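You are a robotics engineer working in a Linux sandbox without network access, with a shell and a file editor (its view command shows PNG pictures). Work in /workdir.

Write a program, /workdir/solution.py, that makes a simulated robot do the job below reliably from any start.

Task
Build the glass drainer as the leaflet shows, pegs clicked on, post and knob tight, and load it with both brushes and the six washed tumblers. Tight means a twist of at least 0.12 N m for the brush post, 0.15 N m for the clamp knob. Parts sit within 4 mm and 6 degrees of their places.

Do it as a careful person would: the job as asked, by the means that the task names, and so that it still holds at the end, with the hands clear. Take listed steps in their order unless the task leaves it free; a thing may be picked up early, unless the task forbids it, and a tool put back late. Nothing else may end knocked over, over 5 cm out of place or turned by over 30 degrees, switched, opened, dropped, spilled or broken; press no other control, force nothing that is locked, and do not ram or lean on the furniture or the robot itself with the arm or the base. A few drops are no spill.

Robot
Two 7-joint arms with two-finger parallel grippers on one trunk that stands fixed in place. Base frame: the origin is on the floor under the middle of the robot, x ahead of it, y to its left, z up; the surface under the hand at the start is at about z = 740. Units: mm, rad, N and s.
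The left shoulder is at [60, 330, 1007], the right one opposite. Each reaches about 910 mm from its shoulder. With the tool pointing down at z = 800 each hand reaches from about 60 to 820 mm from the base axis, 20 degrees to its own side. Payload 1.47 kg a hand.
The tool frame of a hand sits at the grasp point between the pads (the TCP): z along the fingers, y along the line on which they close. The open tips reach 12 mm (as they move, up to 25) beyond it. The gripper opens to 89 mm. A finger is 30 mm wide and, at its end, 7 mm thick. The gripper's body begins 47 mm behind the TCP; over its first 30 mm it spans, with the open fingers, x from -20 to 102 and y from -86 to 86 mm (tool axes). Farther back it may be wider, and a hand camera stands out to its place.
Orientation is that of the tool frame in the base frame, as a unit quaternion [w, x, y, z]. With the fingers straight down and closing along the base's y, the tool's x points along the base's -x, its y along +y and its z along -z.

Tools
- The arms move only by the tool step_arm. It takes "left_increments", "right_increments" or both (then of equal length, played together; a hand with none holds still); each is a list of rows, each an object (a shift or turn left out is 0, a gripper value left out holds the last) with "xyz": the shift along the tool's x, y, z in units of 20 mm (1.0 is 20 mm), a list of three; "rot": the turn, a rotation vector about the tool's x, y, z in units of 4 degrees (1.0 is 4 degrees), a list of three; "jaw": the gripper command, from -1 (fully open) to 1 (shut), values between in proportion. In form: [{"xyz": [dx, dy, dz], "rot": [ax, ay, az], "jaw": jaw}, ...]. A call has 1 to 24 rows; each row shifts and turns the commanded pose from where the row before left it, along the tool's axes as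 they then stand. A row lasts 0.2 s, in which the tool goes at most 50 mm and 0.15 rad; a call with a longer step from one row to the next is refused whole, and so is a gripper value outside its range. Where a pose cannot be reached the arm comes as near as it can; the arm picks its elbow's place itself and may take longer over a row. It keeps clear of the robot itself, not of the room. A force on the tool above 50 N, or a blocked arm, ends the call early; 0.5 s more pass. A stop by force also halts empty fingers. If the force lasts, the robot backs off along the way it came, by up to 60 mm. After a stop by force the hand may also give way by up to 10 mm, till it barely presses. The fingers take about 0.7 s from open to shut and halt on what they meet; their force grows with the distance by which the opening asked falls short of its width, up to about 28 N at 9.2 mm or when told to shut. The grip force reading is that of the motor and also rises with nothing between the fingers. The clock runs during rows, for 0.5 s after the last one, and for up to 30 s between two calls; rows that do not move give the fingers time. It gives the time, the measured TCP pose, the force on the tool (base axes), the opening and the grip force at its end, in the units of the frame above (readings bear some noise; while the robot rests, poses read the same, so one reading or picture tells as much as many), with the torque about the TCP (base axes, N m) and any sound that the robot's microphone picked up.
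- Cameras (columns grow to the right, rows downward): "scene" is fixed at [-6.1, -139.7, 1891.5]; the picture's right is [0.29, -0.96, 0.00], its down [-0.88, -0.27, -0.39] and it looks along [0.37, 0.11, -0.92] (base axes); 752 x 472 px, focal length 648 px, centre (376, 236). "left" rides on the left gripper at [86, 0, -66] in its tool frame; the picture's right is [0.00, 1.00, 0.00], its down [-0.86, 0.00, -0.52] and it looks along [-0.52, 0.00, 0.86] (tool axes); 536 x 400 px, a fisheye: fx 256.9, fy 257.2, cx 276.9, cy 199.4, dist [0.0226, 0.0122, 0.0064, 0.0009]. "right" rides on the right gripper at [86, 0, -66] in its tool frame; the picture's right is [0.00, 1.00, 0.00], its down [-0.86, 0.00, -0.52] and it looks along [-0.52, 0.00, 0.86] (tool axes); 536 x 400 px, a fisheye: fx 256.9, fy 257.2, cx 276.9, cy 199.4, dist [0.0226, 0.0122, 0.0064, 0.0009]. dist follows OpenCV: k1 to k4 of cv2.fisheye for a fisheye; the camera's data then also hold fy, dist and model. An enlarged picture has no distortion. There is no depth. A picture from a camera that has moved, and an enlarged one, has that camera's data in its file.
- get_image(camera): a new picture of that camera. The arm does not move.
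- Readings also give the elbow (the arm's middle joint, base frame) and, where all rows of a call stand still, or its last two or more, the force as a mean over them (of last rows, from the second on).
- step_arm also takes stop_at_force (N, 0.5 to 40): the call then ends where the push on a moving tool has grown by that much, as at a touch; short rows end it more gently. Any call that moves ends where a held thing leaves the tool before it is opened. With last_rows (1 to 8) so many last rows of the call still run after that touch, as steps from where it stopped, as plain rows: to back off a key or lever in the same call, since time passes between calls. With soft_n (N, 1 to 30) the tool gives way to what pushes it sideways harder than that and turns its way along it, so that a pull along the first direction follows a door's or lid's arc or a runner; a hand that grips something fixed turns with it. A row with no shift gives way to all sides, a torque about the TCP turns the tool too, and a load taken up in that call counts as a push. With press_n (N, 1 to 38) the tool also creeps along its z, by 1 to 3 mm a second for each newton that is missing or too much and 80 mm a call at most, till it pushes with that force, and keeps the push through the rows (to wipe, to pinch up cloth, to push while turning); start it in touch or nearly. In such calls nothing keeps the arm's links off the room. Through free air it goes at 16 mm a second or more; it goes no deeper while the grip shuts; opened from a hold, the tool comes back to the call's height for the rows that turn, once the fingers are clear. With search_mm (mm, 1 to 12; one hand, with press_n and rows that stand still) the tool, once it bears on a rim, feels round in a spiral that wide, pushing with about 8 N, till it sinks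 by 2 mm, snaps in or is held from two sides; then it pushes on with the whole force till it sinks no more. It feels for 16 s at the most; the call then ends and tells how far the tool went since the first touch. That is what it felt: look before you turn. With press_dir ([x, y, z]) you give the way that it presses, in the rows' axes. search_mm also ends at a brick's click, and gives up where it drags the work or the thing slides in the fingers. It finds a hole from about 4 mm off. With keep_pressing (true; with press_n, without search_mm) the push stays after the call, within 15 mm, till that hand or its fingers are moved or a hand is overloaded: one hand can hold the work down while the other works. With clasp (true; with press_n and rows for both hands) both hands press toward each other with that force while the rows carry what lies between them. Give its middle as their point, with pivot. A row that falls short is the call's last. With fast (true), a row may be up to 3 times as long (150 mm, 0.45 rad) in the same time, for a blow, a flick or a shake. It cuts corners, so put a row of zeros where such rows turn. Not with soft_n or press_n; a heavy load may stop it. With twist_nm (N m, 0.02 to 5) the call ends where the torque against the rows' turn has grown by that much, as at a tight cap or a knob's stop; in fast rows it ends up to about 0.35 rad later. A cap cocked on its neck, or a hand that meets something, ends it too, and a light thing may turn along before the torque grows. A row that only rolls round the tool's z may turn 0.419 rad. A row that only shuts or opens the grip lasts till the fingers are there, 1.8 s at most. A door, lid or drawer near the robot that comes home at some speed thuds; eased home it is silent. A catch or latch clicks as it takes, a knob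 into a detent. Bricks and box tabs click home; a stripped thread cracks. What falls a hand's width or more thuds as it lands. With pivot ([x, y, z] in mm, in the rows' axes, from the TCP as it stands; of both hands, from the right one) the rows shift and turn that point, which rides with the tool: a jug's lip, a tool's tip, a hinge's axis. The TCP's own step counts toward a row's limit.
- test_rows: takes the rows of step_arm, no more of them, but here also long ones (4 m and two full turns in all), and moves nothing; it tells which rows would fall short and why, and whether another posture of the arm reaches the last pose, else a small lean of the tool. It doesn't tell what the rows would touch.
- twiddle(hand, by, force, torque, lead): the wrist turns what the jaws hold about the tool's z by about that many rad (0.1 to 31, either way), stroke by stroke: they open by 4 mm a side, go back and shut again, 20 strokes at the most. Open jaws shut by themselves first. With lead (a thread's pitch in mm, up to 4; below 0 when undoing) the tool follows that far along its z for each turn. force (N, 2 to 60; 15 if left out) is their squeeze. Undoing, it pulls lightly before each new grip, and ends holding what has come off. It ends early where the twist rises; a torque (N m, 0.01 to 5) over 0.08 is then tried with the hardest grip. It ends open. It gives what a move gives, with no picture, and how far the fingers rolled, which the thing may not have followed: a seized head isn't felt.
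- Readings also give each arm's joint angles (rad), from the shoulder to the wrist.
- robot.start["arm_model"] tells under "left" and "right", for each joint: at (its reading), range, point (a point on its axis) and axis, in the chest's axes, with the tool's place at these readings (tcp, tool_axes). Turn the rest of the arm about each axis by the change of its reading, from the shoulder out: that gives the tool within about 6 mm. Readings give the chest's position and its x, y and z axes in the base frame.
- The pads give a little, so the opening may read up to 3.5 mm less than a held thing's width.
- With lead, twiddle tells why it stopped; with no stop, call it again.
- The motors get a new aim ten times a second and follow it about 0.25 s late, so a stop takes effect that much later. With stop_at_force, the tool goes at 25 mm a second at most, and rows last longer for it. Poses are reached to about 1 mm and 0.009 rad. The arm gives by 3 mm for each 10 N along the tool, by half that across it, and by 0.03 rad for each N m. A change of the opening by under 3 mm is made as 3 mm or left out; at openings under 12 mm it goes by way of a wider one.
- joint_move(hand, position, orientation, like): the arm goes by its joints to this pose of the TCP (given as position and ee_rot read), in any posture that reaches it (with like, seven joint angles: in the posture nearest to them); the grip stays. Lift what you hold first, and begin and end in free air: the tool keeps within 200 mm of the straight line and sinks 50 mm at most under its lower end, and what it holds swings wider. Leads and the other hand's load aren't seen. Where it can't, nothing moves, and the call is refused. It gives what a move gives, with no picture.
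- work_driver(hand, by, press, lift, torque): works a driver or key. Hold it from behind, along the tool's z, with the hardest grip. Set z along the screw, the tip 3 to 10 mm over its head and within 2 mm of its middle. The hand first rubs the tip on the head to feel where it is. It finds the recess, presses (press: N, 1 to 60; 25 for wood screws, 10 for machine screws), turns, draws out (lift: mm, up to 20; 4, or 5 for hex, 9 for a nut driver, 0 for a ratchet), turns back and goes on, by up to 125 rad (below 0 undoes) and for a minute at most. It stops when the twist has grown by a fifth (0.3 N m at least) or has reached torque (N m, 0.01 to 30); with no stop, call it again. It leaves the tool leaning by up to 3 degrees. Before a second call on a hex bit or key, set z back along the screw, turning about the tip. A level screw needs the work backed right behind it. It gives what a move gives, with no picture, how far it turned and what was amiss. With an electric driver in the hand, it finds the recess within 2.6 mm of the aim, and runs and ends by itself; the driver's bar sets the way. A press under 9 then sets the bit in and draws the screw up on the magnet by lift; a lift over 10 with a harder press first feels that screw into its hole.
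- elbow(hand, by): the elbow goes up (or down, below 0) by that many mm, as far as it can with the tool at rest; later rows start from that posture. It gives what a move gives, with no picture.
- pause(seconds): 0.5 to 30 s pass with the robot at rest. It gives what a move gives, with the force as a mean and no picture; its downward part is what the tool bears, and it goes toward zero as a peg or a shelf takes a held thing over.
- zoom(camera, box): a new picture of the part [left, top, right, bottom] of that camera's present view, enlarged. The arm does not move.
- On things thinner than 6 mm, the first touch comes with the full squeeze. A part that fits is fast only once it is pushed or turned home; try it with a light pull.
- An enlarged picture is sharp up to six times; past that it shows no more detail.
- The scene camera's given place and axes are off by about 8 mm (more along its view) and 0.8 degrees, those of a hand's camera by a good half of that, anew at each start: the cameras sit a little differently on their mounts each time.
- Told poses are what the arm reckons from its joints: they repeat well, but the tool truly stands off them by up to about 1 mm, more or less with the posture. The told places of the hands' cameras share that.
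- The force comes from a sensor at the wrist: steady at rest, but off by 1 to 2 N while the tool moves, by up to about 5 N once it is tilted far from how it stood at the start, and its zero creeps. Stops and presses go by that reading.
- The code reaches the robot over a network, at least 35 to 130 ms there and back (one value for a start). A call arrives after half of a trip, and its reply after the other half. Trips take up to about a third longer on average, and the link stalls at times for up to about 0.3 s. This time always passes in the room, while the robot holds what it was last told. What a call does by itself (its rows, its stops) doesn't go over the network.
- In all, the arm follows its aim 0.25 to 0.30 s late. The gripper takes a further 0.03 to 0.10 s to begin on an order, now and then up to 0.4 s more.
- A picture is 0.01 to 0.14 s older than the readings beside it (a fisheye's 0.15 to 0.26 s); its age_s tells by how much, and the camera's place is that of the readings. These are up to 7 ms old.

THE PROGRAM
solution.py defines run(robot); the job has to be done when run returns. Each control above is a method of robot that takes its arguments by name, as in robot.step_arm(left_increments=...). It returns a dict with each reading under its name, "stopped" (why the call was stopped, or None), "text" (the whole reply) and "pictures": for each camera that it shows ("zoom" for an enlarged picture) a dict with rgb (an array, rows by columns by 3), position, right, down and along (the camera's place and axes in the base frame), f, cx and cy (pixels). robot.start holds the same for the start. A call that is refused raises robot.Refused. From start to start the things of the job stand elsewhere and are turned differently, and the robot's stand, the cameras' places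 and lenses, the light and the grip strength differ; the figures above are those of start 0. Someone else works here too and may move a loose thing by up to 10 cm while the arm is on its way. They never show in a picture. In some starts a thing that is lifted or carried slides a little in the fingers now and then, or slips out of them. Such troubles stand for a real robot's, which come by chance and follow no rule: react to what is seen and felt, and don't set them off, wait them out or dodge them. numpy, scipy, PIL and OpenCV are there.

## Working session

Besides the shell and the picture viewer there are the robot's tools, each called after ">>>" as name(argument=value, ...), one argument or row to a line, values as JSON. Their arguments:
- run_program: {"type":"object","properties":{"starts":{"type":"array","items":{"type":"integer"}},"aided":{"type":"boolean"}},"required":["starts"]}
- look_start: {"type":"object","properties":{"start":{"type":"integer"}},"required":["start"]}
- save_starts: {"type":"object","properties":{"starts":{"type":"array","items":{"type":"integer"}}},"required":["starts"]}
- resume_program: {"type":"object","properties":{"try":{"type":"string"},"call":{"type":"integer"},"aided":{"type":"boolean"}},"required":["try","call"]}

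Start 0 reads:
time: 0.0
left_position: [432.1, 165.7, 1018.1]
left_ee_rot: [0.002, 0.002, 1.0, 0.004]
left_ft_force: [0.0, 0.0, 0.0]
left_moment: [0.0, 0.0, 0.0]
left_width: 88.9
left_gripper_force: 0.2
left_joint angles: [0.895, -0.265, -0.426, 2.143, -0.124, 1.243, -2.623]
left_elbow: [58.0, 367.0, 1301.9]
right_position: [396.0, -240.6, 1062.7]
right_ee_rot: [0.0, 0.002, 1.0, 0.001]
right_ft_force: [0.0, 0.0, 0.0]
right_moment: [0.0, 0.0, 0.0]
right_width: 88.9
right_gripper_force: 0.2
right_joint angles: [1.114, -0.593, -0.639, 2.182, -0.34, 1.461, -2.538]
right_elbow: [30.7, -460.0, 1272.8]
chest position: [0.1, -0.1, 1007.0]
chest axes: [[1.0, -0.0002, 0.0], [0.0002, 1.0, 0.0], [0.0, 0.0, 1.0]]
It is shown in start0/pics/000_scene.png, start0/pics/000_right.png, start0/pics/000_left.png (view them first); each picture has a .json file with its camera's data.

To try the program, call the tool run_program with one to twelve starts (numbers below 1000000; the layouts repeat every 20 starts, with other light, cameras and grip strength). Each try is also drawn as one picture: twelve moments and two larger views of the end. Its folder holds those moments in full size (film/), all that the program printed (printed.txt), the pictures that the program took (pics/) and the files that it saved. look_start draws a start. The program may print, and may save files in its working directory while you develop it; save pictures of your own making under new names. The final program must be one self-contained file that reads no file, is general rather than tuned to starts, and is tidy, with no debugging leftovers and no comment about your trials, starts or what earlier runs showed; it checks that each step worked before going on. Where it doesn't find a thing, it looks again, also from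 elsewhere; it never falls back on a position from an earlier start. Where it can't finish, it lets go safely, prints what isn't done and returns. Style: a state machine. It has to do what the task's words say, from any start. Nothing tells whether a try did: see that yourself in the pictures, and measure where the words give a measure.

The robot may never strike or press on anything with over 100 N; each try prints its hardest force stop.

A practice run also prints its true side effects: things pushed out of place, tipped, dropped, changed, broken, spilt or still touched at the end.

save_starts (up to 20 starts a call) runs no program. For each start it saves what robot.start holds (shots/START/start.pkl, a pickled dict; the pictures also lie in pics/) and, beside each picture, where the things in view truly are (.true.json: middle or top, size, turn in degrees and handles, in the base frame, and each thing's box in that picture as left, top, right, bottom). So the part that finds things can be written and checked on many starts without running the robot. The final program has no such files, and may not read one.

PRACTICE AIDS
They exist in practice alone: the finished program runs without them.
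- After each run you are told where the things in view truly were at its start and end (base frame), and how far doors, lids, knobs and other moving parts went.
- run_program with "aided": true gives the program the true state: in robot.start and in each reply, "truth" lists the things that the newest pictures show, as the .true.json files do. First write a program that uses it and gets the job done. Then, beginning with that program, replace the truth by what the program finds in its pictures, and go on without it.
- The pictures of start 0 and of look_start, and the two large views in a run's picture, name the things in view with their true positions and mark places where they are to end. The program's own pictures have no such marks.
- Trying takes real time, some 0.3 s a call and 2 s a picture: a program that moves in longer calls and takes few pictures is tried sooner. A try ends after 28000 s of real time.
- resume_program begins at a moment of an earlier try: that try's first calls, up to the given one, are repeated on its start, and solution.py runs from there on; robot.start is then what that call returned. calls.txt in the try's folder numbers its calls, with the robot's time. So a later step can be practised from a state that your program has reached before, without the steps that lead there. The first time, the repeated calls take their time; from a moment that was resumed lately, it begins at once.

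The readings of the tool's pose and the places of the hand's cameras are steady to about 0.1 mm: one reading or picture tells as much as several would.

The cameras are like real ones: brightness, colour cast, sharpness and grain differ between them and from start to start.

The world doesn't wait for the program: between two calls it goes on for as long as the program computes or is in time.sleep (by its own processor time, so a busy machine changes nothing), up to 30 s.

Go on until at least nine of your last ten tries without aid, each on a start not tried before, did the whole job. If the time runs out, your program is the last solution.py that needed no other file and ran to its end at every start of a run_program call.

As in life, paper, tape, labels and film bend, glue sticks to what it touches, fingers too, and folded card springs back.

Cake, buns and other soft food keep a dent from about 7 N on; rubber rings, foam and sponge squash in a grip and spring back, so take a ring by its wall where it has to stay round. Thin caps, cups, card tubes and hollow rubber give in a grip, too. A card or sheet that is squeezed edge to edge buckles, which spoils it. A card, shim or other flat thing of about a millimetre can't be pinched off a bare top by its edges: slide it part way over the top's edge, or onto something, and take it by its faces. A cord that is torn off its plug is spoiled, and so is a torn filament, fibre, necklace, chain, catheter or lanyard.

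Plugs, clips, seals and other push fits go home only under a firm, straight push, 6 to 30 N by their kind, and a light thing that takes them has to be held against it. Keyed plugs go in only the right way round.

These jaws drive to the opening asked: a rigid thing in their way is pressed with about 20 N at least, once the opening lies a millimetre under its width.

```bash
cd /workdir; ls -laR . | head -50; cat start0/pics/*.json; nproc; free -g; python3 -c "import cv2, scipy, numpy; print(cv2.__version__, scipy.__version__, numpy.__version__)"
```

```text
.:
total 16
drwxr-xr-x  4 agent agent 4096 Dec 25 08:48 .
drwxr-xr-x 22 root  root  4096 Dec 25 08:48 ..
drwxr-xr-x  2 agent agent 4096 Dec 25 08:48 pics
drwxr-xr-x  3 agent agent 4096 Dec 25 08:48 start0

./pics:
total 8
drwxr-xr-x 2 agent agent 4096 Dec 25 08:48 .
drwxr-xr-x 4 agent agent 4096 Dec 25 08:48 ..

./start0:
total 12
drwxr-xr-x 3 agent agent 4096 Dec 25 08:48 .
drwxr-xr-x 4 agent agent 4096 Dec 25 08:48 ..
drwxr-xr-x 2 agent agent 4096 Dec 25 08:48 pics

./start0/pics:
total 1052
drwxr-xr-x 2 agent agent   4096 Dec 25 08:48 .
drwxr-xr-x 3 agent agent   4096 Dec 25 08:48 ..
-rw-r--r-- 1 agent agent    267 Jan  1  1970 000_left.json
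-rw-r--r-- 1 agent agent 285495 Jan  1  1970 000_left.png
-rw-r--r-- 1 agent agent    270 Jan  1  1970 000_right.json
-rw-r--r-- 1 agent agent 298606 Jan  1  1970 000_right.png
-rw-r--r-- 1 agent agent    195 Jan  1  1970 000_scene.json
-rw-r--r-- 1 agent agent 469953 Jan  1  1970 000_scene.png
{"position": [346.0, 165.3, 1083.8], "right": [0.0039, 1.0, 0.0072], "down": [0.8537, -0.007, 0.5209], "along": [0.5209, 0.0041, -0.8536], "f": 256.9, "cx": 276.9, "cy": 199.4, "fy": 257.2, "dist": [0.0226, 0.0122, 0.0064, 0.0009], "model": "fisheye", "age_s": 0.255}{"position": [308.6, -240.9, 1128.6], "right": [0.0041, 1.0, 0.0022], "down": [0.8554, -0.0046, 0.5179], "along": [0.5179, -0.0003, -0.8554], "f": 256.9, "cx": 276.9, "cy": 199.4, "fy": 257.2, "dist": [0.0226, 0.0122, 0.0064, 0.0009], "model": "fisheye", "age_s": 0.194}{"position": [-6.1, -139.7, 1891.5], "right": [0.2906, -0.9568, 0.0], "down": [-0.8819, -0.2679, -0.388], "along": [0.3712, 0.1128, -0.9217], "f": 648.4, "cx": 376.0, "cy": 236.0, "age_s": 0.093}2
               total        used        free      shared  buff/cache   available
Mem:               3           0           3           0           0           3
Swap:              0           0           0
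4.12.0 1.16.1 2.3.5
```

View /workdir/start0/pics/000_scene.png

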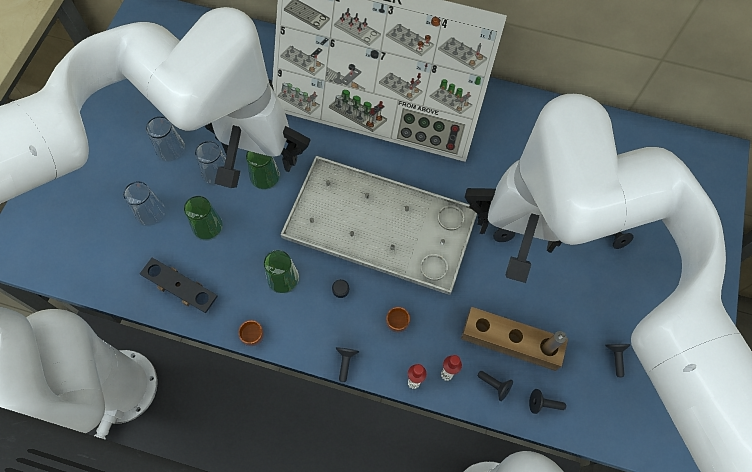

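View /workdir/start0/pics/000_right.png

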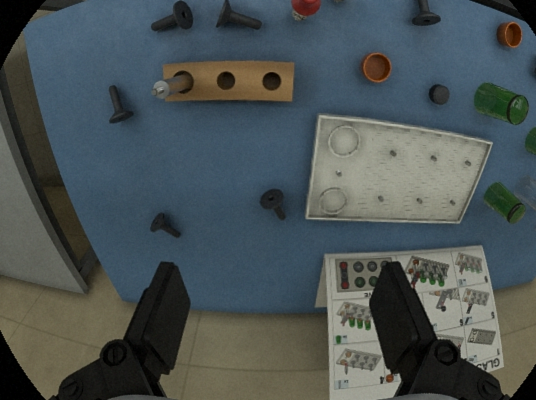

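View /workdir/start0/pics/000_left.png

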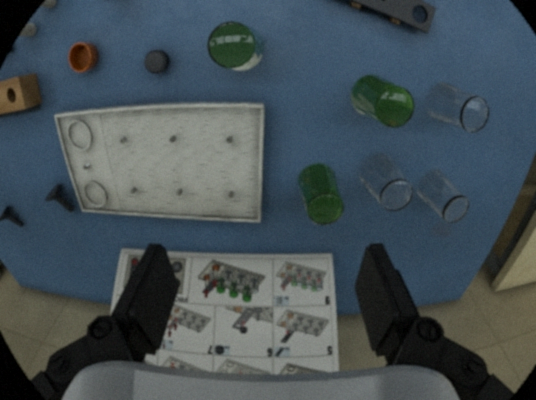

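>>> look_start(
  start=0,
)

```text
time: 0.0
left_position: [432.1, 165.7, 1018.1]
left_ee_rot: [0.002, 0.002, 1.0, 0.004]
left_ft_force: [0.0, 0.0, 0.0]
left_moment: [0.0, 0.0, 0.0]
left_width: 88.9
left_gripper_force: 0.2
left_joint angles: [0.895, -0.265, -0.426, 2.143, -0.124, 1.243, -2.623]
left_elbow: [58.0, 367.0, 1301.9]
right_position: [396.0, -240.6, 1062.7]
right_ee_rot: [0.0, 0.002, 1.0, 0.001]
right_ft_force: [0.0, 0.0, 0.0]
right_moment: [0.0, 0.0, 0.0]
right_width: 88.9
right_gripper_force: 0.2
right_joint angles: [1.114, -0.593, -0.639, 2.182, -0.34, 1.461, -2.538]
right_elbow: [30.7, -460.0, 1272.8]
chest position: [0.1, -0.1, 1007.0]
chest axes: [[1.0, -0.0002, 0.0], [0.0002, 1.0, 0.0], [0.0, 0.0, 1.0]]
pictures: runs/001_start0/pics/000_scene.png, runs/001_start0/pics/000_right.png, runs/001_start0/pics/000_left.png
```

>>> save_starts(
  starts=[0,1,2,3,4,5,6,7,8,9,10,11,12,13,14,15,16,17,18,19],
)

```text
shots/0: start.pkl, 
shots/1: start.pkl, 
shots/2: start.pkl, 
shots/3: start.pkl, 
shots/4: start.pkl, 
shots/5: start.pkl, 
shots/6: start.pkl, 
shots/7: start.pkl, 
shots/8: start.pkl, 
shots/9: start.pkl, 
shots/10: start.pkl, 
shots/11: start.pkl, 
shots/12: start.pkl, 
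shots/13: start.pkl, 
shots/14: start.pkl, 
shots/15: start.pkl, 
shots/16: start.pkl, 
shots/17: start.pkl, 
shots/18: start.pkl, 
shots/19: start.pkl, 
```

```bash
cd /workdir; ls -R shots/0 runs; cat shots/0/pics/*scene*.true.json; python3 -c "
import pickle
d=pickle.load(open('shots/0/start.pkl','rb'))
for k,v in d.items():
    if k!='pictures': print(k,':',v)
print({k:{a:(b if a!='rgb' else b.shape) for a,b in v.items()} for k,v in d['pictures'].items()})
"
```

```text
runs:
001_start0

runs/001_start0:
pics

runs/001_start0/pics:
000_left.json
000_left.png
000_right.json
000_right.png
000_scene.json
000_scene.png

shots/0:
pics
start.pkl

shots/0/pics:
000_left.json
000_left.png
000_right.json
000_right.png
000_scene.json
000_scene.png
stopped : None
text : time: 0.0
left_position: [432.1, 165.7, 1018.1]
left_ee_rot: [0.002, 0.002, 1.0, 0.004]
left_ft_force: [0.0, 0.0, 0.0]
left_moment: [0.0, 0.0, 0.0]
left_width: 88.9
left_gripper_force: 0.2
left_joint angles: [0.895, -0.265, -0.426, 2.143, -0.124, 1.243, -2.623]
left_elbow: [58.0, 367.0, 1301.9]
right_position: [396.0, -240.6, 1062.7]
right_ee_rot: [0.0, 0.002, 1.0, 0.001]
right_ft_force: [0.0, 0.0, 0.0]
right_moment: [0.0, 0.0, 0.0]
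right_width: 88.9
right_gripper_force: 0.2
right_joint angles: [1.114, -0.593, -0.639, 2.182, -0.34, 1.461, -2.538]
right_elbow: [30.7, -460.0, 1272.8]
chest position: [0.1, -0.1, 1007.0]
chest axes: [[1.0, -0.0002, 0.0], [0.0002, 1.0, 0.0], [0.0, 0.0, 1.0]]
time : 0.0
left_position : [432.1, 165.7, 1018.1]
left_ee_rot : [0.002, 0.002, 1.0, 0.004]
left_ft_force : [0.0, 0.0, 0.0]
left_moment : [0.0, 0.0, 0.0]
left_width : 88.9
left_gripper_force : 0.2
left_joint angles : [0.895, -0.265, -0.426, 2.143, -0.124, 1.243, -2.623]
left_elbow : [58.0, 367.0, 1301.9]
right_position : [396.0, -240.6, 1062.7]
right_ee_rot : [0.0, 0.002, 1.0, 0.001]
right_ft_force : [0.0, 0.0, 0.0]
right_moment : [0.0, 0.0, 0.0]
right_width : 88.9
right_gripper_force : 0.2
right_joint angles : [1.114, -0.593, -0.639, 2.182, -0.34, 1.461, -2.538]
right_elbow : [30.7, -460.0, 1272.8]
chest position : [0.1, -0.1, 1007.0]
chest axes : [[1.0, -0.0002, 0.0], [0.0002, 1.0, 0.0], [0.0, 0.0, 1.0]]
arm_model : {'left': {'at': [0.8957, -0.26512, -0.42673, 2.14309, -0.12357, 1.24285, -2.62288], 'range': [[-3.05433, 3.05433], [-2.02458, 2.05949], [-3.05433, 3.05433], [-0.05236, 3.15905], [-3.05433, 3.05433], [-1.65806, 3.10669], [-3.05433, 3.05433]], 'point': [[60.0, 330.0, 0.0], [60.0, 330.0, 0.0], [12.0, 389.9, 282.8], [57.8, 367.5, 295.3], [365.2, 202.0, 257.8], [365.2, 202.0, 257.8], [431.5, 164.8, 160.8]], 'axis': [[0.0, 0.0, -1.0], [0.7806, 0.625, 0.0], [0.1637, -0.2045, -0.9651], [0.461, 0.8807, -0.1084], [-0.8219, 0.4698, 0.3222], [0.4987, 0.8667, 0.0083], [-0.004, -0.0072, 1.0]], 'slides': [False, False, False, False, False, False, False], 'tcp': [432.1, 165.9, 11.0], 'tool_axes': [[-1.0, 0.0035, -0.004], [0.0035, 1.0, 0.0073], [0.004, 0.0072, -1.0]]}, 'right': {'at': [1.11404, -0.59376, -0.63827, 2.18149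, -0.34034, 1.46171, -2.53736], 'range': [[-3.05433, 3.05433], [-2.02458, 2.05949], [-3.05433, 3.05433], [-0.05236, 3.15905], [-3.05433, 3.05433], [-1.65806, 3.10669], [-3.05433, 3.05433]], 'point': [[60.0, -330.0, 0.0], [60.0, -330.0, 0.0], [-12.3, -477.1, 242.9], [31.2, -459.5, 266.5], [333.2, -284.0, 302.3], [333.2, -284.0, 302.3], [396.0, -240.8, 205.5]], 'axis': [[0.0, 0.0, 1.0], [-0.8975, 0.441, 0.0], [-0.2467, -0.5021, 0.8289], [-0.503, 0.7974, 0.3333], [0.8201, 0.5621, -0.1072], [-0.5652, 0.8249, 0.0015], [0.0006, 0.0023, -1.0]], 'slides': [False, False, False, False, False, False, False], 'tcp': [396.1, -240.5, 55.7], 'tool_axes': [[-1.0, 0.0035, -0.0006], [0.0035, 1.0, 0.0023], [0.0006, 0.0023, -1.0]]}}
{'scene': {'position': array([  -6.1, -139.7, 1891.5]), 'right': array([ 0.2906, -0.9568,  0.    ]), 'down': array([-0.8819, -0.2679, -0.388 ]), 'along': array([ 0.3712,  0.1128, -0.9217]), 'f': 648.4, 'cx': 376.0, 'cy': 236.0, 'age_s': 0.093, 'rgb': (472, 752, 3)}, 'right': {'position': array([ 308.6, -240.9, 1128.6]), 'right': array([0.0041, 1.    , 0.0022]), 'down': array([ 0.8554, -0.0046,  0.5179]), 'along': array([ 5.179e-01, -3.000e-04, -8.554e-01]), 'f': 256.9, 'cx': 276.9, 'cy': 199.4, 'fy': 257.2, 'dist': array([0.0226, 0.0122, 0.0064, 0.0009]), 'model': 'fisheye', 'age_s': 0.194, 'rgb': (400, 536, 3)}, 'left': {'position': array([ 346. ,  165.3, 1083.8]), 'right': array([0.0039, 1.    , 0.0072]), 'down': array([ 0.8537, -0.007 ,  0.5209]), 'along': array([ 0.5209,  0.0041, -0.8536]), 'f': 256.9, 'cx': 276.9, 'cy': 199.4, 'fy': 257.2, 'dist': array([0.0226, 0.0122, 0.0064, 0.0009]), 'model': 'fisheye', 'age_s': 0.255, 'rgb': (400, 536, 3)}}cat: 'shots/0/pics/*scene*.true.json': No such file or directory
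```

View /workdir/runs/001_start0/pics/000_scene.png

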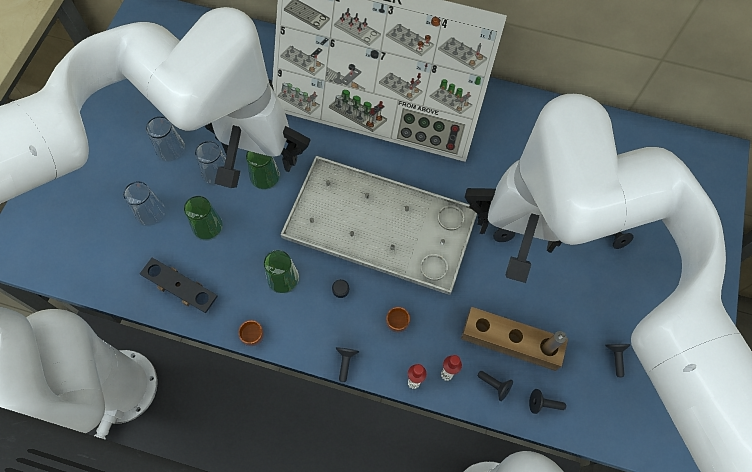

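```bash
cd /workdir; find shots -name "*true*" | head; mkdir -p tmp; python3 -c "
import cv2, numpy as np
for g in range(5):
    ims=[cv2.imread(f'shots/{i}/pics/000_scene.png') for i in range(4*g,4*g+4)]
    cv2.imwrite(f'tmp/m{g}.png', np.vstack([np.hstack(ims[:2]),np.hstack(ims[2:])]))
"
cat > solution.py <<'EOF'
def run(robot):
    print(robot.start.keys())
    print(robot.start.get('truth'))
    print([a for a in dir(robot) if not a.startswith('_')])
    r = robot.zoom(camera='scene', box=[270,0,510,170])
    print(r['text'])
    r = robot.zoom(camera='scene', box=[270,0,390,80])
    r = robot.zoom(camera='scene', box=[380,0,500,80])
    r = robot.zoom(camera='scene', box=[270,60,390,140])
    r = robot.zoom(camera='scene', box=[370,80,490,160])
    r = robot.zoom(camera='scene', box=[270,145,490,300])
    print(r['text'], r['pictures']['zoom'].keys(), r['pictures']['zoom']['rgb'].shape)
    print(r.get('truth'))
EOF
```

```text
(no output)
```

>>> run_program(
  starts=[0],
  aided=true,
)

```text
start 0: the program ran to its end; ended at 1 s after 6 calls; force stops 0; side effects: none; picture: runs/003_start0/film.png
truly, at the start (base frame, mm): 
truly, at the end (base frame, mm): 
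dict_keys(['stopped', 'text', 'time', 'left_position', 'left_ee_rot', 'left_ft_force', 'left_moment', 'left_width', 'left_gripper_force', 'left_joint angles', 'left_elbow', 'right_position', 'right_ee_rot', 'right_ft_force', 'right_moment', 'right_width', 'right_gripper_force', 'right_joint angles', 'right_elbow', 'chest position', 'chest axes', 'truth', 'pictures', 'arm_model'])
[]
['Refused', 'start']
2.78 times; it has an f, cx and cy of its own
3.05 times; it has an f, cx and cy of its own dict_keys(['position', 'right', 'down', 'along', 'f', 'cx', 'cy', 'age_s', 'rgb']) (472, 752, 3)
[]
```

View /workdir/tmp/m0.png

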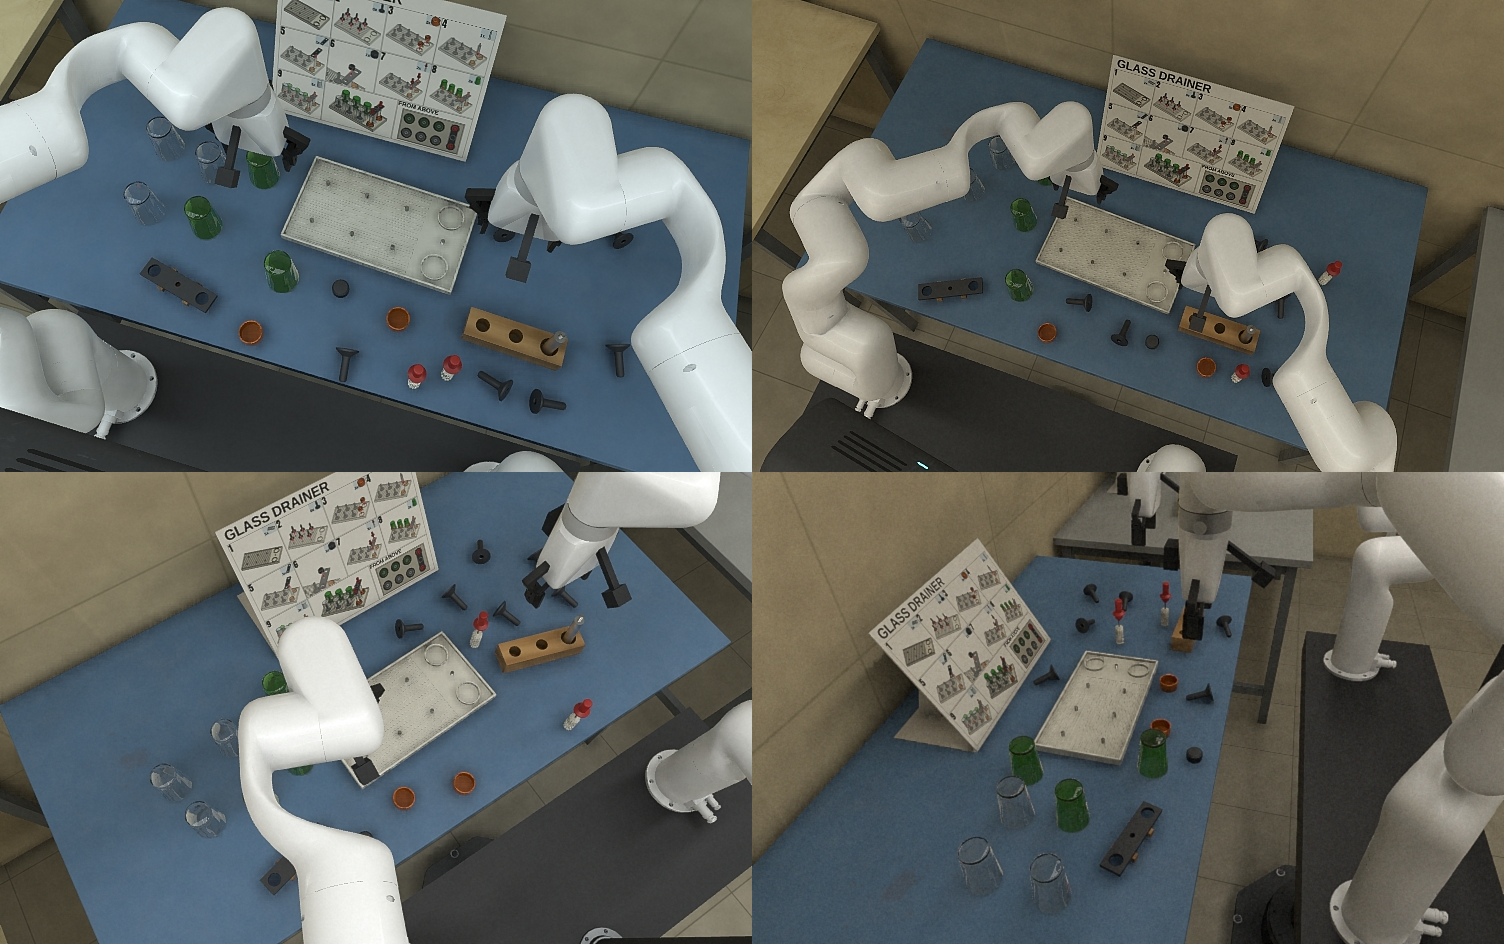

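```bash
cd /workdir; ls -R runs/003_start0; cat runs/003_start0/calls.txt
```

```text
runs/003_start0:
calls.txt
film
film.png
pics
printed.txt
solution.py

runs/003_start0/film:
00_0s.png
01_0s.png
02_0s.png
03_0s.png
04_0s.png
05_0s.png
06_1s.png
07_1s.png
08_1s.png
09_1s.png
10_1s.png
11_1s.png

runs/003_start0/pics:
000_left.json
000_left.png
000_right.json
000_right.png
000_scene.json
000_scene.png
001_zoom.json
001_zoom.png
002_zoom.json
002_zoom.png
003_zoom.json
003_zoom.png
004_zoom.json
004_zoom.png
005_zoom.json
005_zoom.png
006_zoom.json
006_zoom.png
1 0.1 s zoom
2 0.2 s zoom
3 0.2 s zoom
4 0.3 s zoom
5 0.4 s zoom
6 0.5 s zoom
```

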